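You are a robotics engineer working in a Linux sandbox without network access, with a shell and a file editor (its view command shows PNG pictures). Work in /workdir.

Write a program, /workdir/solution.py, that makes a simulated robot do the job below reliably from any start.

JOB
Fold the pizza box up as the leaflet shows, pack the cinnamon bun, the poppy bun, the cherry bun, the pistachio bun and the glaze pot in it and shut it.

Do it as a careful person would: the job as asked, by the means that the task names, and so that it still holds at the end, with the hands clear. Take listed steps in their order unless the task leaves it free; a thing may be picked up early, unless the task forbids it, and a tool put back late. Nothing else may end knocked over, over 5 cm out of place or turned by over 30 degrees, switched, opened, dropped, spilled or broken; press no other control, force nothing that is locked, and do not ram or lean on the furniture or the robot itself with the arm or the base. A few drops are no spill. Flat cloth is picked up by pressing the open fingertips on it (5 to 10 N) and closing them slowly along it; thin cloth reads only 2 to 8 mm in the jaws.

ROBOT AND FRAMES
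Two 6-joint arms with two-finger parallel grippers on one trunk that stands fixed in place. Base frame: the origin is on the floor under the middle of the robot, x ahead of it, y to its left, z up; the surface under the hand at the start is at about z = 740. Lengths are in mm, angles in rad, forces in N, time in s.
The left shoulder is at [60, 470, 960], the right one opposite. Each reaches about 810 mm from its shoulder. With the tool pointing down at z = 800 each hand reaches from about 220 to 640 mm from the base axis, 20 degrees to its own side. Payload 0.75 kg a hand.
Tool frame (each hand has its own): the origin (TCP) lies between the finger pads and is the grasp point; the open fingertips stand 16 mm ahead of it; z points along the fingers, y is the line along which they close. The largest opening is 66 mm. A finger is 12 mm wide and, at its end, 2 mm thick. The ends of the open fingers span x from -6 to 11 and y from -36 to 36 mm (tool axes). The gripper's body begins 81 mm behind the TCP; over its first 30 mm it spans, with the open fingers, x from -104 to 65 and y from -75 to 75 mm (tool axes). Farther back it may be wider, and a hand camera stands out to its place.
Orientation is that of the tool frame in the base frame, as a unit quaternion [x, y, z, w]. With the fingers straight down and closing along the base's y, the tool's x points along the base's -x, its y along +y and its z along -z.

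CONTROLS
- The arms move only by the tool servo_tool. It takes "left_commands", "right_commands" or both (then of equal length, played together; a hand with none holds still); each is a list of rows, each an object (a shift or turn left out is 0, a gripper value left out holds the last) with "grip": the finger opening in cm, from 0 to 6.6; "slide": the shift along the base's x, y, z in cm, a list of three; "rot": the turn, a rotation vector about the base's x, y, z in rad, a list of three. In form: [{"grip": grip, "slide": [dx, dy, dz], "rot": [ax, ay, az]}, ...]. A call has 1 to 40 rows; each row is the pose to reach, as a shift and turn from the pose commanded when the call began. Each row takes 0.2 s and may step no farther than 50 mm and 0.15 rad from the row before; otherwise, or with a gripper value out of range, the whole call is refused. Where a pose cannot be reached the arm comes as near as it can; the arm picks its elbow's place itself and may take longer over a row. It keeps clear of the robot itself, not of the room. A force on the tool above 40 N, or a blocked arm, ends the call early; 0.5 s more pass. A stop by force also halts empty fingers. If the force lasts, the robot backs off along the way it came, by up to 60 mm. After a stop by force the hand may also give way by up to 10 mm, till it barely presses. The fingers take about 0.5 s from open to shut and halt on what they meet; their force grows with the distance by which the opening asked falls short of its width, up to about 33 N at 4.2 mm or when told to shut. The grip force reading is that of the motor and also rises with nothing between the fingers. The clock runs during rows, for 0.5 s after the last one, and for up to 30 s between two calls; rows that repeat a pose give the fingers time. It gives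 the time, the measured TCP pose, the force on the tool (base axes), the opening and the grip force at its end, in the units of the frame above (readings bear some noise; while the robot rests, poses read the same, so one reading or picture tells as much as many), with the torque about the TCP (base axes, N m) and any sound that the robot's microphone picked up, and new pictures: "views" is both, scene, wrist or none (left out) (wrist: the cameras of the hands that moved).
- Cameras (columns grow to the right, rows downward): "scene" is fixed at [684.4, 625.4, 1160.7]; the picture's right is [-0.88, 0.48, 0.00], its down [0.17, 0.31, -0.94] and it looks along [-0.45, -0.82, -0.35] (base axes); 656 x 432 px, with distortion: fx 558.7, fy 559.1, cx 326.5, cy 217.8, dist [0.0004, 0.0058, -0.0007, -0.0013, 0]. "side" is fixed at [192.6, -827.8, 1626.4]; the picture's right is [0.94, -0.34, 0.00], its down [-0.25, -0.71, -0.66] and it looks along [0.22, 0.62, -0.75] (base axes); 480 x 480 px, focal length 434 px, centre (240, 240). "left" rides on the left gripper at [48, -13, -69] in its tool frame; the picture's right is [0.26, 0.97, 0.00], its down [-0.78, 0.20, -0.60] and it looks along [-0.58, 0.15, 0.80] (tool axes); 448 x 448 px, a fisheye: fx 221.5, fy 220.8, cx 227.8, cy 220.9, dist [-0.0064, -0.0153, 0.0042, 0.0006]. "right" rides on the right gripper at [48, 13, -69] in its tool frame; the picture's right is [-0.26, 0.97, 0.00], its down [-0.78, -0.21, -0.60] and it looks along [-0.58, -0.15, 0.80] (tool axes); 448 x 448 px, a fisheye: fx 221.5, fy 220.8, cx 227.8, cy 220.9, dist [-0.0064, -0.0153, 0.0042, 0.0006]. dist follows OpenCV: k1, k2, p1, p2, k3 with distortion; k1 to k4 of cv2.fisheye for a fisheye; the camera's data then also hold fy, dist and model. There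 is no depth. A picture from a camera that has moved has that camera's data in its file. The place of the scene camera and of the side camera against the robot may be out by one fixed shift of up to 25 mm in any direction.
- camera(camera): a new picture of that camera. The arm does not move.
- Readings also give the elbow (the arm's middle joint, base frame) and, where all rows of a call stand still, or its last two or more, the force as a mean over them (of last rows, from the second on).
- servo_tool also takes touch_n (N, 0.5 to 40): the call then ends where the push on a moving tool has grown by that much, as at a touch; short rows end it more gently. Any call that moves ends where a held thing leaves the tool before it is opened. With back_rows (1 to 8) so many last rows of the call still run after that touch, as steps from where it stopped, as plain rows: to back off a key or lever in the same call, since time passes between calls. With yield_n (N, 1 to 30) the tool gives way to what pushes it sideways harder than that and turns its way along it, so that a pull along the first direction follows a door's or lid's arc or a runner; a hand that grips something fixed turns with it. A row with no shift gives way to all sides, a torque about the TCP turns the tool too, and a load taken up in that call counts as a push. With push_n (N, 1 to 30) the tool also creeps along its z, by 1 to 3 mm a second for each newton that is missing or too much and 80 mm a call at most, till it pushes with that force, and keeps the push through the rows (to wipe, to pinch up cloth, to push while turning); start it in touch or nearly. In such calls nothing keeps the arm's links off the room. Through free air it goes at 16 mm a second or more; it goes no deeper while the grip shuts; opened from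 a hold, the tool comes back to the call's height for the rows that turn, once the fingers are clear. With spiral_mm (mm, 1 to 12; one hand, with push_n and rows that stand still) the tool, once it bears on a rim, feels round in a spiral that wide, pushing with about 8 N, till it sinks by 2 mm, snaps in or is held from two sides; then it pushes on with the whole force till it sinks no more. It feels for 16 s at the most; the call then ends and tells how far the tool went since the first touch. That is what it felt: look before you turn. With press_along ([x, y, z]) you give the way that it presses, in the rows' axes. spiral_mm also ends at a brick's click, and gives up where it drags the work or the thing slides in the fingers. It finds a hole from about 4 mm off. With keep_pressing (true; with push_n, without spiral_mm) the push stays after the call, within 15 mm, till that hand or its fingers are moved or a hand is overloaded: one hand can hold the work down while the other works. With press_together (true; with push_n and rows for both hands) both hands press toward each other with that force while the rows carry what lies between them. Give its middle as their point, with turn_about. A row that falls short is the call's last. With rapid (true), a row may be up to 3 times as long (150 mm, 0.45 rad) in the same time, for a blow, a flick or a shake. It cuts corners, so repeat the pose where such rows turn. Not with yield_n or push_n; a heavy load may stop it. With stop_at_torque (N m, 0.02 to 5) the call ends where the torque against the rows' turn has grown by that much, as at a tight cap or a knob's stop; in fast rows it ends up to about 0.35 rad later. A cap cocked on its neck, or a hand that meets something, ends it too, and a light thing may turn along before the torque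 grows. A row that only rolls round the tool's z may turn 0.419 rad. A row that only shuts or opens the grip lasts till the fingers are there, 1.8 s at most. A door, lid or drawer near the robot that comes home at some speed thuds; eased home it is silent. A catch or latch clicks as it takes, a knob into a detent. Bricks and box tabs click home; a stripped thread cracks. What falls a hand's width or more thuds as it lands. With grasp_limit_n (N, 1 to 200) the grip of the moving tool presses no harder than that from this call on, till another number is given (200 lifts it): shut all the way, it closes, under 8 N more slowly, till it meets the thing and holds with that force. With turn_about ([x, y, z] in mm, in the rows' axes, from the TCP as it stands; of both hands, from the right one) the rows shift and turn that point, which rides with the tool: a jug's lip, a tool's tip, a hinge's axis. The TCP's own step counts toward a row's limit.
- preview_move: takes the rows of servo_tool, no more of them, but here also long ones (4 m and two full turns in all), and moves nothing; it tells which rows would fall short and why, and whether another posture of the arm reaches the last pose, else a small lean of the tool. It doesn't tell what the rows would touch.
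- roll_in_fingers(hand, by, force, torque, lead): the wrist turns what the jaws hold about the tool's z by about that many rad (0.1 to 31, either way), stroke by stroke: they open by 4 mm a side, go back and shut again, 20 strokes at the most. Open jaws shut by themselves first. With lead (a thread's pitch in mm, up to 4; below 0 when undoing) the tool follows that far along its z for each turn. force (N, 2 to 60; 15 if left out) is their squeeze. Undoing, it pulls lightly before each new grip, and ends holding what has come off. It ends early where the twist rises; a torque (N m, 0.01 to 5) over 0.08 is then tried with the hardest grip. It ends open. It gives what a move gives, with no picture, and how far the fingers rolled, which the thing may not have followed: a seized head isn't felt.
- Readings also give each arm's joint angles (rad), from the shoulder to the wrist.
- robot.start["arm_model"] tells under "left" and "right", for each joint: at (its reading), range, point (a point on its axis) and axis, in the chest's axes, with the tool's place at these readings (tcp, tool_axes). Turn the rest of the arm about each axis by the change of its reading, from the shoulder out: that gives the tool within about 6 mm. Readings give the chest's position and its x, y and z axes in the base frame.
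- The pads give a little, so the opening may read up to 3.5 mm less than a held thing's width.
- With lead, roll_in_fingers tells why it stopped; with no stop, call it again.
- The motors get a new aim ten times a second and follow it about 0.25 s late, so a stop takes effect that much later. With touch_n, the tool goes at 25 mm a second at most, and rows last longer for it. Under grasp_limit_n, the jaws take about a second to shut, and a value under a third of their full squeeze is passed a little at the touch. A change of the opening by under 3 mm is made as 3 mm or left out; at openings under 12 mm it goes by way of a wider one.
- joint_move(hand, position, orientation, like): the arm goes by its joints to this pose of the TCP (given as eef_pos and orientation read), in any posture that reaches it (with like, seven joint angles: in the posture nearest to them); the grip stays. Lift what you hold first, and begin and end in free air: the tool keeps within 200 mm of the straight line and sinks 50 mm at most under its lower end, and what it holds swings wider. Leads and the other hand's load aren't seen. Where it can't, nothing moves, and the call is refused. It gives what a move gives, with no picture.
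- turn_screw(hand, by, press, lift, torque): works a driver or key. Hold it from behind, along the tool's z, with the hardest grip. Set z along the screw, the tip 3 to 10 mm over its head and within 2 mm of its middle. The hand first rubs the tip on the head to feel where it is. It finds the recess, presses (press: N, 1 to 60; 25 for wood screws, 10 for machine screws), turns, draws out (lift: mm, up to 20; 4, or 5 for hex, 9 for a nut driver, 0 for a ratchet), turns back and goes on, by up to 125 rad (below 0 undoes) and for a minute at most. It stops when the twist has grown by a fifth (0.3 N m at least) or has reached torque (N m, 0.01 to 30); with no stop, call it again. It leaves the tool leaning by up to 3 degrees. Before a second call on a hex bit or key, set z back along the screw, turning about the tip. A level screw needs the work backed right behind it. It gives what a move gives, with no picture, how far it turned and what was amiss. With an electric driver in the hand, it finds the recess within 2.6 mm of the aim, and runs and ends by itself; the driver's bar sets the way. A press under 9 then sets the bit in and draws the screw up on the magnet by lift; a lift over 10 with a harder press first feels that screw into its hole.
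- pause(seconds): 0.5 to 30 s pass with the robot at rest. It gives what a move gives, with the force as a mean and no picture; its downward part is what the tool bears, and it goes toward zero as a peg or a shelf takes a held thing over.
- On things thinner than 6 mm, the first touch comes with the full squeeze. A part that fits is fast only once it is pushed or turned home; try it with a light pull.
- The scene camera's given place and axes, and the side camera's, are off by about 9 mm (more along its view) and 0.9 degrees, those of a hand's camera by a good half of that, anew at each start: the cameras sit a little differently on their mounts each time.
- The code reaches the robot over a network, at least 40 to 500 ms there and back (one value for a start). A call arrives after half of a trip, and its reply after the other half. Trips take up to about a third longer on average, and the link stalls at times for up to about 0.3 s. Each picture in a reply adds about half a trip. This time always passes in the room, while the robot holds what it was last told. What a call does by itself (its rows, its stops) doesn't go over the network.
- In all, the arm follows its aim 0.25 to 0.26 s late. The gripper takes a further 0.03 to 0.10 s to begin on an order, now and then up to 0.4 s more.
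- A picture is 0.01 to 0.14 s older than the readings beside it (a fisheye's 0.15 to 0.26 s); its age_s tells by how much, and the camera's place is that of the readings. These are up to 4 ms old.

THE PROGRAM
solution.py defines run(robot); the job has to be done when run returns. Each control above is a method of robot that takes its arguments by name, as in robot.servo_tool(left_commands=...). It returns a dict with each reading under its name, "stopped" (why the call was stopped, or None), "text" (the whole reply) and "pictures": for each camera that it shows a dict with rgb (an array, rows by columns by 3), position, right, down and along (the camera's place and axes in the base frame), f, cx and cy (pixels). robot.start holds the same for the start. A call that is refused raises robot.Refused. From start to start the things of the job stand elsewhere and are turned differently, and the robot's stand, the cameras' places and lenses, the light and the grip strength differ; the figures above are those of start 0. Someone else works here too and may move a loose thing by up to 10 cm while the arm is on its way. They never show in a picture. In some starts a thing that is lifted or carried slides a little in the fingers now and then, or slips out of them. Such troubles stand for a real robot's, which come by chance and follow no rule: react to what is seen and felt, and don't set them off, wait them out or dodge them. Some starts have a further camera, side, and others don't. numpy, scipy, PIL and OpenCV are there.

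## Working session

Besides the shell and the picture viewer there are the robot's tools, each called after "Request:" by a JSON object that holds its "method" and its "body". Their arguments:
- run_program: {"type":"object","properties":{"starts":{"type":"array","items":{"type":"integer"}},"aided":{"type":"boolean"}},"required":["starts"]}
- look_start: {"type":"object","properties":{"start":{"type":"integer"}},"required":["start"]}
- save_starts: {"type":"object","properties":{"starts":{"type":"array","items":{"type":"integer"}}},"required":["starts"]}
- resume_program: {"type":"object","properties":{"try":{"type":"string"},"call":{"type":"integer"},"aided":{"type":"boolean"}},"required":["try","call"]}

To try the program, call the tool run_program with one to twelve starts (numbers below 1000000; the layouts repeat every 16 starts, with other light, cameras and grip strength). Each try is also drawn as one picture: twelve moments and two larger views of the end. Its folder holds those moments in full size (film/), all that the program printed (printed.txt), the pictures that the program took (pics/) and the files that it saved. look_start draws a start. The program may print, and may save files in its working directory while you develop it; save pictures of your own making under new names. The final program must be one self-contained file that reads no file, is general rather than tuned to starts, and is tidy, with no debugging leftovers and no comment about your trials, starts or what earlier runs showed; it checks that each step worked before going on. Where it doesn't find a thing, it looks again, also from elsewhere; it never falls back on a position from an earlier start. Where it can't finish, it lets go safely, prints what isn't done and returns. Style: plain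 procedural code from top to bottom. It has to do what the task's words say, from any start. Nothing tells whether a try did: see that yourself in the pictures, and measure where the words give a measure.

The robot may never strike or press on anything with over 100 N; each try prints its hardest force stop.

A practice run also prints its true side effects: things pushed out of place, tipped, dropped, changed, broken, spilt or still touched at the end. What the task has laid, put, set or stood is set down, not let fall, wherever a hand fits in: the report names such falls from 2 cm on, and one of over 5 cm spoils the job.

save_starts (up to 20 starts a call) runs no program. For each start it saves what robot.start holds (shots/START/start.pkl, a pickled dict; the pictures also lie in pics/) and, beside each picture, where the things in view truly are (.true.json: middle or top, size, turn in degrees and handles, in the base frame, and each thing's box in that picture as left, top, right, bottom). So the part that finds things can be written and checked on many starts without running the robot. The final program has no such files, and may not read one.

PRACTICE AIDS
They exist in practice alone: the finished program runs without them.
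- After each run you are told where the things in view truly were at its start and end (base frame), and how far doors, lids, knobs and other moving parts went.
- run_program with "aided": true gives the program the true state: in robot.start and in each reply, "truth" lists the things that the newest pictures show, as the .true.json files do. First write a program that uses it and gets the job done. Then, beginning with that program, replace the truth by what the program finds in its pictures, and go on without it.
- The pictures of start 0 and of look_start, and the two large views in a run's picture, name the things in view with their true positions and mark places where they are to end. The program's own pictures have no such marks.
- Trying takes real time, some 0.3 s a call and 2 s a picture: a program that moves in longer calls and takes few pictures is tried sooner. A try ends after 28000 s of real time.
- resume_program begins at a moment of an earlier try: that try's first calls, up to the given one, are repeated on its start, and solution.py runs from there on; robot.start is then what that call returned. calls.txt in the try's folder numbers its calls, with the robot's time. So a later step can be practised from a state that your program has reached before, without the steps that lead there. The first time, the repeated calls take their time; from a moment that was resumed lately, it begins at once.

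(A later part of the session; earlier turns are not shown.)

```bash
cd /workdir && cat fold.py
```

```text
# Flaps that are raised off the table: the middle of the crease, the way the flap points, its width, and the places
# along the crease where a hand may take it.
FLAPS = {"right side": ((91.5, 0), (1, 0), 53.0, (0, -40, 40)), "left side": ((-91.5, 0), (-1, 0), 53.0, (0, -40, 40)),
         "right wing": ((87, 258), (1, 0), 44.5, (0, -25, 25)), "left wing": ((-87, 258), (-1, 0), 44.5, (0, -25, 25)),
         "flap": ((0, 333.4), (0, 1), 44.3, (0, -35, 35)),
         "wall top": ((0, -149.5), (0, -1), 56.0, (0,)), "front wall": ((0, -96.5), (0, -1), 56.0, (0, -25, -50))}


def finger_at(point, R, offset, grip=None, force=None):
    """The step that puts the jaws' lowest corner, offset mm along their closing line, at a point."""
    return step(point - R @ [3.5 - 5 * np.tanh(12 * R[2, 0]), offset, 0], R, grip, force)


def flap_step(hold, tilt, u, z, offset, grip=None, press=0.0):
    """The hand tilts inward over a flap's crease. The point of the jaws that lies offset mm inward of their middle
    is u mm outside the crease and z mm over the table."""
    name, flip, lean, along = hold
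    (x, y), (dx, dy) = FLAPS[name][:2]
    out = box_way(dx, dy)
    R = tool_axes(np.sin(tilt) * out - np.cos(tilt) * UP, flip * out) @ rot_y(lean)
    return finger_at(on_box(x + along * dy, y + along * dx, z) + u * out, R, -flip * offset, grip, -press * UP)


def flap_gap(steps, width):
    """How far the hand keeps from the lid's raised flap in these steps."""
    x, y, z = np.concatenate([(tip + hand_points(width) @ R.T - BOX["at"]) @ rot_z(BOX["yaw"]) for tip, R, _, _ in steps]).T
    return np.max([np.abs(x) - 80, np.abs(y - 335) - 4, z - 47], axis=0).min()


def flap_hold(name, poses, hand="right", most_lean=1.0):
    """The best way for a hand to go through these poses at a flap, and its leeway; more lean than wanted counts as less leeway."""
    best = (-np.inf, -1.0, None)
    for lean, along, flip in product((0, -0.17, 0.17, -0.35, 0.35, -0.5, 0.5), FLAPS[name][3], (1, -1)):
        hold, cost, unwanted = (name, flip, lean, along), 0.15 * abs(lean) + abs(along) / 2000, 0.29 * max(abs(lean) - most_lean, 0)
        if best[0] <= 0.12 - cost - unwanted:
            steps = [flap_step(hold, *pose) for pose in poses]
            room = min(leeway(hand, steps), 0.12, (flap_gap(steps, 2 * poses[0][3]) - 2) / 50 if "wing" in name else 1) - unwanted
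            best = max(best, (room - cost, room, hold))
    return best[2], best[1]


def bite_hold(name, top):
    return flap_hold(name, [(-0.08, -5, 70, 33), (-0.12, -5, 3, 33)] + [(t, -18, 3, 30) for t in (top / 3, top / 1.5, top)], most_lean=0)


def pinch_hold(name, top):
    bending = [(t, -r * np.sin(t), r * np.cos(t), 0) for t, r in ((0, 28), (top / 2, 28), (top, 28), (top - 0.8, 85))]
    return flap_hold(name, [(0, 25, 65, 0), (0, 25, 10, 0)] + bending, most_lean=0.2)


def come_down(pose, grip, clear=20):
    """Brings the right hand to just over a pose, trims it there and lowers it."""
    travel("right", pose[0] + clear * UP, pose[1], grip, TABLE + 110)
    settle("right")
    move("right", pose[0], speed=50)


def tilt_at(name):
    along = true_pose("right")[1][:, 2]
    return np.arctan2(along @ box_way(*FLAPS[name][1]), -along[2])


def outer_finger(name):
    """How far the right hand's outer fingertip is outside a flap's crease, and how high."""
    (tip, R), out = true_pose("right"), box_way(*FLAPS[name][1])
    point = tip + np.sign(R[:, 1] @ out) * R[:, 1] * ARM["right"]["width"] / 2
    return (point - on_box(*FLAPS[name][0])) @ out, point[2]


def bite(name, squeeze, flat):
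    """The outer finger slides up to the flap's edge, the inner one stands on the card inside the crease, and the hand
    squeezes and tilts, which lifts the edge. A steep flap is taken with a short span, or it would clamp itself in the
    open jaws as it springs back. Before the hand rises it rolls back on the standing fingertip, which frees that."""
    arm, size, angle = ARM["right"], FLAPS[name][2], max(ANGLE[name], 0)
    top = np.radians(33 if flat else 48)
    hold = bite_hold(name, top)[0]
    reach = size * np.cos(angle) + 2 * np.sin(angle)
    width, hover = min(OPEN, reach + (18 if angle < 0.4 else 63 - size)), 0 if flat else min(12 * angle, 3)
    inset, level, weight = width - reach, -0.04 + min(angle / 4, 0.05) * (not flat), max(22, 1.65 * squeeze)
    tilts = np.r_[-0.02, 0.02, np.linspace(0, top, int(top / 0.08) + 1)[1:]]

    def sliding(u, press):
        return flap_step(hold, -0.085, reach + u, hover, -width / 2, width, press * flat)

    def standing(tilt, w, grip, press=weight):
        return flap_step(hold, tilt, -inset - 5, CARD, w / 2, grip, press)

    def spans(inside):
        rise = np.minimum(np.sin(angle) + (3 + inside * np.sin(tilts)) / size, 0.8)
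        return size * np.sqrt(1 - rise ** 2) + inside * np.cos(tilts)
    come_down(sliding(8, 3), width, 15 + size * np.sin(angle))
    follow({"right": [sliding(u, 3) for u in (8, 8, 5, 2, -1, -4, -5)]})
    for u in (-9, -13, -17):
        if outer_finger(name)[0] > reach - 1.5:
            note("u%.0f" % (outer_finger(name)[0] - reach))
            follow({"right": [sliding(u, 1)] * 2})
    if flat:
        follow({"right": [sliding(-5, 18)] * 2})
        ground = outer_finger(name)[1]
        for _ in range(4):
            follow({"right": [standing(level, width, width, 20)] * 2})
            gap = outer_finger(name)[1] - ground
            note("g%.1f" % gap)
            if gap > 0.15:
                level -= (gap - 0.2) / width
                break
            level += 0.015
    follow({"right": [standing(level, width, width)] * 2 + [standing(level, width - 1, reach + 2)] * 4}, grasp_limit_n=squeeze)
    note("c%.0f" % (arm["width"] - width))
    widths = spans(np.clip(arm["width"] + 1.5 - reach, 1, inset))
    widths += np.linspace(arm["width"] - widths[0], -3 * top, len(tilts))
    follow({"right": [standing(t, w, least, weight - 8 * t) for t, w, least in zip(tilts, widths, spans(4) - 2)]})
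    wait(4)
    note("t%.0f/%.0f" % (arm["width"] - widths[-1], spans(4)[-1] - 2 - widths[-1]), name)
    tilt = tilt_at(name)
    path = [standing(tilt, w, w, 6) for w in np.linspace(arm["width"], OPEN, 5)] + [standing(tilt * u, OPEN, OPEN, 8) for u in (1, 0.9, 0.8, 0.7, 0.65, 0.65)]
    path += [flap_step(hold, 0.65 * tilt, -inset - 5, CARD + z, OPEN / 2) for z in (0, 6, 12, 20)]
    path += [flap_step(hold, 0.65 * tilt * (1 - u), (inset + 12) * min(2 * u, 1) - inset - 5, CARD + 20 + 12 * u, OPEN / 2) for u in np.arange(1, 6) / 5]
    follow({"right": path})
    move("right", arm["aim"][0] + 50 * UP)


def pinch_over(name, top):
    """Stands a half raised flap upright between the fingers and holds it bent far inward, so that it springs back to upright."""
    arm, size, angle = ARM["right"], FLAPS[name][2], ANGLE[name]
    hold, overlap = pinch_hold(name, top)[0], 0.34 * size
    high = max(0.9 * size + 2 - overlap, 30)
    low = np.clip(size * np.sin(angle) + 2 - overlap, CARD + 1, high)
    inner, outer = (low - 3) / np.tan(angle) - 2, size * np.cos(angle) + 2
    middle = (inner + outer) / 2
    come_down(flap_step(hold, 0, middle, low, 0), abs(outer - inner) + 16, overlap + 15)
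    follow({"right": [flap_step(hold, 0, middle, low, 0, 0)] * 3
            + [flap_step(hold, 0, middle * (1 - u), low + (high - low) * u, 0, 0) for u in np.linspace(0, 1, 9)[1:]]
            + [flap_step(hold, 0, 0, high, 0, 0)] * 2 + [flap_step(hold, 0, 0, high - 2, 0, 0, 6)] * 2}, grasp_limit_n=200)
    note("r%.1f" % arm["width"], name)
    radius = true_pose("right")[0][2] - TABLE - 1.5
    top = min(top, np.arctan((radius + 86 * np.cos(hold[2]) - 20 * np.sin(abs(hold[2]))) / 77))

    def pinched(t, press):
        return flap_step(hold, t, -radius * np.sin(t), 1.5 + radius * np.cos(t), 0, 0, press)
    if 0.8 < arm["width"] < 4:
        follow({"right": [pinched(t, 6) for t in np.linspace(0, top, 10)] + [pinched(top, 6)]})
        wait(7)
        note("o", name)
        follow({"right": [pinched(t, 2) for t in np.linspace(tilt_at(name), top - 0.8, 7)]})
        ANGLE[name] = 0.635 * (top + 1.4)
    move("right", arm["aim"][0], grip=30 if arm["width"] < 4 else OPEN, hold=3)
    move("right", arm["aim"][0] - 60 * arm["aim"][1][:, 2])


def ear_step(corner, flip, degrees, width, z=CARD, press=0.0):
    """One finger stands on the floor inside a corner; the other is swung round it, from outside the side wall inward.
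    The hand first leans back, so that the standing finger props the side wall, and at the end away from that wall."""
    sx, sy = corner

    def ahead(a):
        return box_way(-sx * np.sin(np.radians(a)), sy * np.cos(np.radians(a)))
    way, bias = ahead(degrees - 90), 0.08 * flip * sx * sy
    lean = np.interp(degrees, (75, 150), (-0.1, 0.27)) + bias
    upright = np.interp(-bias, (-0.1, 0.27), (75, 150))
    R = tool_axes(0.06 * way - np.tan(lean) * ahead(degrees) - UP, flip * way)
    point = on_box(65.5 * sx, 51.7 * sy, z) - 5 * (1 - np.tanh(12 * lean)) * ahead(upright)
    return finger_at(point, R, -flip * width / 2, width if width > 3 else 0, -press * UP)


EAR_SWEEP = [(a, np.interp(a, (66, 80, 95, 120, 135, 150), (66, 57, 44, 25, 14, 2))) for a in range(30, 151, 6)]


def ear_hold(corner):
    return max((leeway("right", [ear_step(corner, flip, *EAR_SWEEP[0], 75)] + [ear_step(corner, flip, *s) for s in EAR_SWEEP[::2]]), flip)
               for flip in (1, -1))[::-1]


def fold_ear(corner):
    arm = ARM["right"]
    flip = ear_hold(corner)[0]
    travel("right", *ear_step(corner, flip, *EAR_SWEEP[0], 75)[:2], OPEN, TABLE + 90)
    settle("right")
    follow({"right": line(arm["aim"], ear_step(corner, flip, *EAR_SWEEP[0]), 70) + [ear_step(corner, flip, *EAR_SWEEP[0], press=18)] * 2})
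    for i in range(0, len(EAR_SWEEP), 4):
        follow({"right": [ear_step(corner, flip, *s, press=20) for s in EAR_SWEEP[i:i + 4]]}, grasp_limit_n=200)
        note("%.0f" % np.linalg.norm(NOW["reply"]["right_force"]))
    wait(5)
    note("e", corner)
    follow({"right": [ear_step(corner, flip, *s, press=12) for s in ((144, 11), (138, 19), (132, 27), (126, 34), (120, 41), (114, 47), (108, 53))]})
    move("right", arm["aim"][0] + 75 * UP)


def box_route(at, yaw):
    """The box's places on the way to a new one."""
    count = int(max(np.linalg.norm(at - BOX["at"]) / 13, abs(yaw - BOX["yaw"]) / 0.04)) + 1
    return [{"at": BOX["at"] + (at - BOX["at"]) * u, "yaw": BOX["yaw"] + (yaw - BOX["yaw"]) * u} for u in np.arange(count + 1) / count]


def best_path(route, holds, pose):
    """The right hand's steps along the box's route, in the best of these holds, which are given with their costs."""
    rated = []
    for cost, hold in holds:
        path = []
        for place in route:
            BOX.update(place)
            path.append(pose(*hold))
        rated.append((min(leeway("right", path[::3] + path[-1:]), 0.12) - cost, len(rated), path))
    BOX.update(route[0])
    return max(rated)[2]


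def haul(route, path):
    """Takes the box along its route; if the hand is stopped, the box has come as far as the hand."""
    try:
        follow({"right": path[:1] * 4 + path + path[-1:]}, grasp_limit_n=200)
    finally:
        BOX.update(route[np.argmin([np.linalg.norm(pose[0] - ARM["right"]["aim"][0]) for pose in path])])


def drag_box(route):
    """Presses the fingertips on the box's floor and draws it over the table."""
    def pose(closing, lean, spot):
        return finger_at(on_box(0, spot, CARD), tool_axes(-UP, box_way(*closing)) @ rot_y(lean), 0, 20, -18 * UP)
    holds = product(((1, 0), (-1, 0), (0, 1), (0, -1)), (0, -0.3, 0.3), (0, 50))
    path = best_path(route, [(0.15 * abs(hold[1]) + hold[2] / 2000, hold) for hold in holds], pose)
    come_down(path[0], 20)
    haul(route, path)
    move("right", path[-1][0] + 70 * UP)


def slide_box(route, walls):
    """Takes one of these standing walls between the fingers and slides the box over the table. A loose wall is eased
    upright by that; a locked one is eased outward, where it leaves room for the lid's wing."""
    def pose(*hold):
        tilt = -0.05 if ANGLE["front wall"] > 1.4 else ANGLE[hold[0]] + 0.05 - np.pi / 2
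        return flap_step(hold, tilt, -28 * np.sin(tilt), 28 * np.cos(tilt), 0, 0)
    holds = product(walls, (1, -1), (0, -0.3, 0.3), (0, -40, 40))
    path = best_path(route, [(0.15 * abs(hold[2]) + abs(hold[3]) / 2000, hold) for hold in holds], pose)
    tip, R = path[0][:2]
    travel("right", tip - 45 * R[:, 2], R, 40, TABLE + 110)
    settle("right")
    move("right", tip, speed=70)
    haul(route, path)
    move("right", path[-1][0], grip=30, hold=2)
    move("right", path[-1][0] - 50 * path[-1][1][:, 2])


def room_at(needs, gap, at, yaw):
    """The least margin, in mm, with the box at these places. A need is a kind and a point of the box: the right or the
    left hand has to reach it, the table has to be under it, or it has to be clear; the card keeps a gap from other things."""
    def spots(points):
        return at[:, None] + np.array(points, float) @ rot_z(yaw).T
    card = (card_points()[::3] - BOX["at"]) @ rot_z(BOX["yaw"])
    margins = [charted("clear", spots(card)) - gap + 15 * (card[:, 2] > 20), charted("inside", spots([(80, -80, 0), (80, 80, 0), (0, 240, 0)]))]
    for kind, x, y in needs:
        spot = spots([(x, y, 0)])
        reach = np.hypot(spot[..., 0] - 60, spot[..., 1] - (470 if kind == "left" else -470))
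        margins.append(615 - reach if kind == "left" else np.min([590 - reach, reach - 230, spot[..., 0] - 205], 0) if kind == "right" else charted(kind, spot))
    return np.hstack(margins).min(1)


def best_place(needs, gap, ease, turnable, pull):
    """The place and turn that leave the most room and ease, drawn toward the left shoulder by pull, on a way that is clear;
    None if the box stands about as well where it is."""
    old = dict(BOX)
    places = np.stack(np.meshgrid(np.arange(300, 540, 6.0), np.arange(-420, 60, 6.0), [TABLE]), -1).reshape(-1, 3)
    yaws = np.pi + np.radians(np.arange(-18, 25, 6)) if turnable else np.array([old["yaw"]])
    cramped = min(room_at([], 3, old["at"][None], old["yaw"])[0], 0)

    def rate(at, yaw):
        way = np.min([room_at([], 3, old["at"] + (at - old["at"]) * u, old["yaw"] + (yaw - old["yaw"]) * u) for u in (0.25, 0.5, 0.75)], 0)
        return (np.minimum(room_at(needs, gap, at, yaw), 5 if pull else 40) + 3 * np.minimum(way - cramped, 0) - 25 * abs(yaw - np.pi)
                - 0.02 * np.linalg.norm(at - old["at"], axis=1) - pull * np.linalg.norm(at[:, :2] - SHOULDER["left"], axis=1))
    rates = np.array([rate(places, yaw) for yaw in yaws])
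    best, found = rate(old["at"][None], old["yaw"])[0] + 250 * min(ease() - 0.12, 0) + 5, None
    for tries in range(150):
        i, j = np.unravel_index(rates.argmax(), rates.shape)
        if rates[i, j] <= best:
            break
        BOX.update(at=places[j], yaw=yaws[i])
        eased = rates[i, j] + 250 * min(ease() - 0.12, 0)
        if eased > best:
            best, found = eased, (places[j].copy(), yaws[i])
        rates[np.hypot(100 * (yaws - yaws[i])[:, None], np.linalg.norm(places - places[j], axis=1)) < 17 + tries / 5] = -np.inf
    BOX.update(old)
    return found


def make_room(name, needs, gap, ease, enough=0.0, pull=0.0):
    """Moves the box, if it has too little room or the arms too little ease for the next piece of work, and looks at the
    named panel again."""
    for _ in range(3):
        walls = [wall for wall in ("right side", "left side") if ANGLE[wall] > 1.1]
        room = room_at(needs, gap, BOX["at"][None], BOX["yaw"])[0]
        if room > enough and ease() > 0.04 and (abs(BOX["yaw"] - np.pi) < 0.45 or not walls):
            return
        place = best_place(needs, gap, ease, bool(walls), pull)
        note("[room %.0f,%.2f%s]" % (room, ease(), ">%.0f to %d,%d y%.0f" % (room_at(needs, gap, place[0][None], place[1])[0], *place[0][:2], np.degrees(place[1])) if place else ""))
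        if place is None or (np.linalg.norm(place[0] - BOX["at"]) + 150 * abs(place[1] - BOX["yaw"]) < 14 and ease() > -0.02):
            return
        if walls:
            attempt(slide_box, box_route(*place), walls)
        else:
            attempt(drag_box, box_route(*place))
        look_at(name, {})


def raise_flap(name, least, top, squeeze, half=29):
    """Works at a flap till it keeps at least that many degrees: with bites up to the angle half, then with pinches, which
    tilt it top degrees past upright. The bites squeeze lightly once it is off the table, and harder while they don't lift it."""
    crease, out, size = np.array(FLAPS[name][0]), np.array(FLAPS[name][1]), FLAPS[name][2]
    needs = [("right", *crease), ("right", *crease + 0.6 * size * out), ("inside", *crease + (size + 14) * out), ("clear", *crease + (size + 36) * out)]
    enough, effort, top = 0, 1.0, np.radians(top)
    look_at(name, {name: (0, 30 if ANGLE[name] < 0.2 else 105)})
    for _ in range(24):
        if ANGLE[name] > np.radians(least):
            return
        low = ANGLE[name] < np.radians(half)
        make_room(name, needs, 18, lambda: min(pinch_hold(name, top)[1], bite_hold(name, 0.84)[1] if low else 1), enough)
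        before, flat = ANGLE[name], ANGLE[name] < np.radians(6)
        done = attempt(bite, name, effort * (squeeze if flat else 6), flat) if low else attempt(pinch_over, name, top)
        look_at(name)
        effort = 1.0 if ANGLE[name] > (np.radians(6) if flat else before + 0.05) else min(1.13 * effort, 1.45)
        enough, least = 0 if done else np.inf, least if low else least - 0.4
    raise Stuck("the %s does not stay up" % name)


def turn_ear_in(name):
    corner, enough = (1 if "right" in name else -1, 1 if "back" in name else -1), 0
    needs = [("right", 65 * corner[0], 52 * corner[1]), ("clear", 150 * corner[0], 80 * corner[1])]
    look_at(name, {name: (-9, 30)})
    for _ in range(5):
        make_room(name, needs, 8, lambda: ear_hold(corner)[1], enough)
        enough = 0 if attempt(fold_ear, corner) else 35
        look_at(name, {name: (-9, 105), PANELS[name][0]: (60, 96)})
        if ANGLE[name] > np.radians(72):
            return
    raise Stuck("the %s does not stay in" % name)


def floor_hold():
    """The step in which the right hand's fingertips hold the box's floor down, leaning back over the lid, and its leeway."""
    rated = []
    for lean in (0.5, 0.35):
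        R = tool_axes(box_way(0, -np.sin(lean), -np.cos(lean)), box_way(1, 0))
        pose = finger_at(on_box(0, 5, CARD), R if R[:, 0] @ box_way(0, -1) > 0 else R @ rot_z(np.pi), 0, 40, -18 * UP)
        rated.append((pose, leeway("right", [pose])))
    return max(rated, key=lambda hold: min(hold[1], 0.1))


def lifting(wall, grip=0, back=0):
    """The jaws hold the inner wall near its edge, while the front wall stands at that angle."""
    way = min(wall + ANGLE["wall top"], 1.71)
    return way - np.pi / 2, 53 * np.cos(wall) + (38 + back) * np.cos(way), 1.5 + 53 * np.sin(wall) + (38 + back) * np.sin(way), 0, grip


def ploughing(wall, gap=0, back=0):
    """The back of the inner finger lies under the top of the front wall, which stands at that angle."""
    slant = np.interp(wall, (0.6, 1.1), (0.62, 0.8))
    face = slant - 0.35
    offset = 3.5 + gap + max(0, 9 * np.sin(wall + face - np.pi / 2))
    u = 55 * np.cos(wall) + (back - 9) * np.sin(face) + offset * np.cos(face)
    z = 1.5 + 55 * np.sin(wall) + (back - 9) * np.cos(face) - offset * np.sin(face)
    return -slant, u, z, 7, 14, 0


def folding(degrees):
    """The outer finger props the upright front wall; the inner one has brought the inner wall round by that angle from flat."""
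    slope, tilt, lever = np.radians(degrees), np.interp(degrees, (150, 215), (0.8, 0)), np.interp(degrees, (180, 250), (25, 39))
    u = -6.5 + lever * np.cos(slope) + 1.5 * np.sin(slope)
    z = np.interp(degrees, (145, 190), (58, 54)) + lever * np.sin(slope) - 1.5 * np.cos(slope)
    width = (1.5 - u) / np.cos(tilt)
    return -tilt, u, z, width / 2, width, np.interp(degrees, (165, 220), (0, 6))


CLIMB = [(3, 50, 14), (3, 54, 14), (1.5, 57, 17), (-2, 60, 20), (-6, 62, 23), (-10, 64, 26), (-14, 66, 29), (-18, 68, 32), (-22, 70, 36), (-26, 71, 40)]


def roll_hold():
    return flap_hold("front wall", [lifting(0, back=45), lifting(0), lifting(1.25), ploughing(0.6, 12, 50), ploughing(0.6, 12)]
                     + [folding(degrees) for degrees in (150, 180, 215, 250)] + [(0, 1.5, 65, -15)], "left")


def left_through(hold, poses, **options):
    follow({"left": [flap_step(hold, *pose) for pose in poses]}, **options)


def left_to(hold, over, pose, grip):
    travel("left", *flap_step(hold, *over)[:2], grip, TABLE + 130)
    settle("left")
    move("left", flap_step(hold, *pose)[0], speed=60)


def crease_front(hold):
    """Takes the inner wall, which stands up from the front wall, and lifts that far enough to keep a slope."""
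    arm, angle = ARM["left"], ANGLE["front wall"]
    left_to(hold, lifting(angle, back=45), lifting(angle), 34)
    left_through(hold, [lifting(angle)] * 5, grasp_limit_n=200)
    note("w%.1f" % arm["width"], "roll")
    if not 0.8 < arm["width"] < 4:
        raise Hindered
    left_through(hold, [lifting(wall) for wall in np.linspace(angle, 1.25, 20)])
    wait(5)
    note("", "roll")
    left_through(hold, [lifting(wall) for wall in np.linspace(1.25, 0.7, 7)])
    ANGLE["front wall"] = 0.6
    move("left", arm["aim"][0], grip=34, hold=2)
    move("left", arm["aim"][0] - 40 * arm["aim"][1][:, 2])
    note("", "roll")


def fold_inner_wall(hold, slack):
    """Pushes the front wall nearly upright, climbs over it with one finger and folds the inner wall down over the ears.
    Till the last steps the hand keeps slack mm outward, since a wall that is pushed past upright jams."""
    angle = ANGLE["front wall"]
    left_to(hold, ploughing(angle, 12, 50), ploughing(angle, 8), 14)
    path = [ploughing(wall) for wall in np.linspace(angle, np.pi / 2, 12)]
    path += [(-0.8, u, z, width / 2, width, 0) for u, z, width in CLIMB] + [folding(degrees) for degrees in range(150, 251, 5)]
    path = [(tilt, u + slack * min((len(path) - 1 - i) / 7, 1), *rest) for i, (tilt, u, *rest) in enumerate(path)]
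    for i in range(0, len(path), 4):
        left_through(hold, path[i:i + 4], grasp_limit_n=200)
        note("F%.0f:" % NOW["reply"]["left_force"][2], "roll")


def stroke_home(hold):
    """Closes the fingers on the double wall and strokes it down, harder each time, till its tabs click into the floor."""
    arm = ARM["left"]
    for squeeze in (9, 12, 15):
        for width in (18, 15, 12, 9, 7, 7):
            left_through(hold, [(0, 1.5, 16, -max(width, arm["width"] - 2) / 2, min(width, arm["width"]) - 2, 3)] * 3, grasp_limit_n=200)
            note("w%.1f g%.0f:" % (arm["width"], NOW["reply"]["left_gripper_force"]), "roll")
            if arm["width"] < 10:
                break
        left_through(hold, [(0, 1.5, 16, -4.5, 0, 3)] * 3 + [(0, 1.5, z, -4.5, 0, 2 * squeeze) for z in (16, 14, 12, 10, 8, 8)], grasp_limit_n=squeeze)
        note("S w%.1f z%.1f F%.0f " % (arm["width"], true_pose("left")[0][2] - TABLE, NOW["reply"]["left_force"][2]), "roll")
        left_through(hold, [(0, 1.5, 9, -width / 2, width, 2) for width in (9, 14, 14, 18, 22)])
        note("", "heard")
        if NOW["clicks"] >= 2:
            break
    left_through(hold, [(0, 1.5, 12, -13, 30)] * 2 + [(0, 1.5, z, -11, 30) for z in (30, 48, 66)])


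def roll_over(slack):
    """The right hand holds the floor down while the left one does what is left to do at the front wall."""
    hold, pose = roll_hold()[0], floor_hold()[0]
    come_down(pose, 40, 30)
    follow({"right": [pose] * 3})
    if ANGLE["front wall"] < np.radians(25):
        crease_front(hold)
    if ANGLE["front wall"] < np.radians(80):
        fold_inner_wall(hold, slack)
    else:
        left_to(hold, (0, 1.5, 75, -12), (0, 1.5, 16, -12), 36)
    stroke_home(hold)
    move("right", ARM["right"]["aim"][0] + 90 * UP)


def calibrate_left():
    """Calibrates the left hand against the box, which has to stay where the right hand saw it."""
    for _ in range(3):
        before = BOX["at"].copy()
        good = calibrate(use_hand("left"), (-120, 0), 12)
        look_at("front wall", {})
        if good and np.linalg.norm(BOX["at"] - before) < 6:
            return
    raise Stuck("the left hand's camera can't be made to agree with the right one's")


def lock_front():
    needs = [("left", 50, -96.5), ("clear", 50, -160), ("clear", 0, -160), ("right", 0, 5)]
    NOW["clicks"] = 0
    for slack in (4, 6, 3, 7, 1, 5):
        make_room("front wall", needs, 0, lambda: min(roll_hold()[1], floor_hold()[1]), 20)
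        calibrate_left()
        attempt(roll_over, slack)
        if NOW["clicks"] >= 2:
            ANGLE.update({name: np.pi / 2 for name in PANELS if "front" in name or "side" in name or name in family("wall top")})
        look_at("front wall", {"front wall": (0, 96), "wall top": (40, 105), "inner wall": (0, 105)} if NOW["clicks"] < 2 else {"front wall": (40, 96)})
        if NOW["clicks"] >= 2 and ANGLE["front wall"] > np.radians(82):
            return
    raise Stuck("the front wall's tabs don't click home")
```

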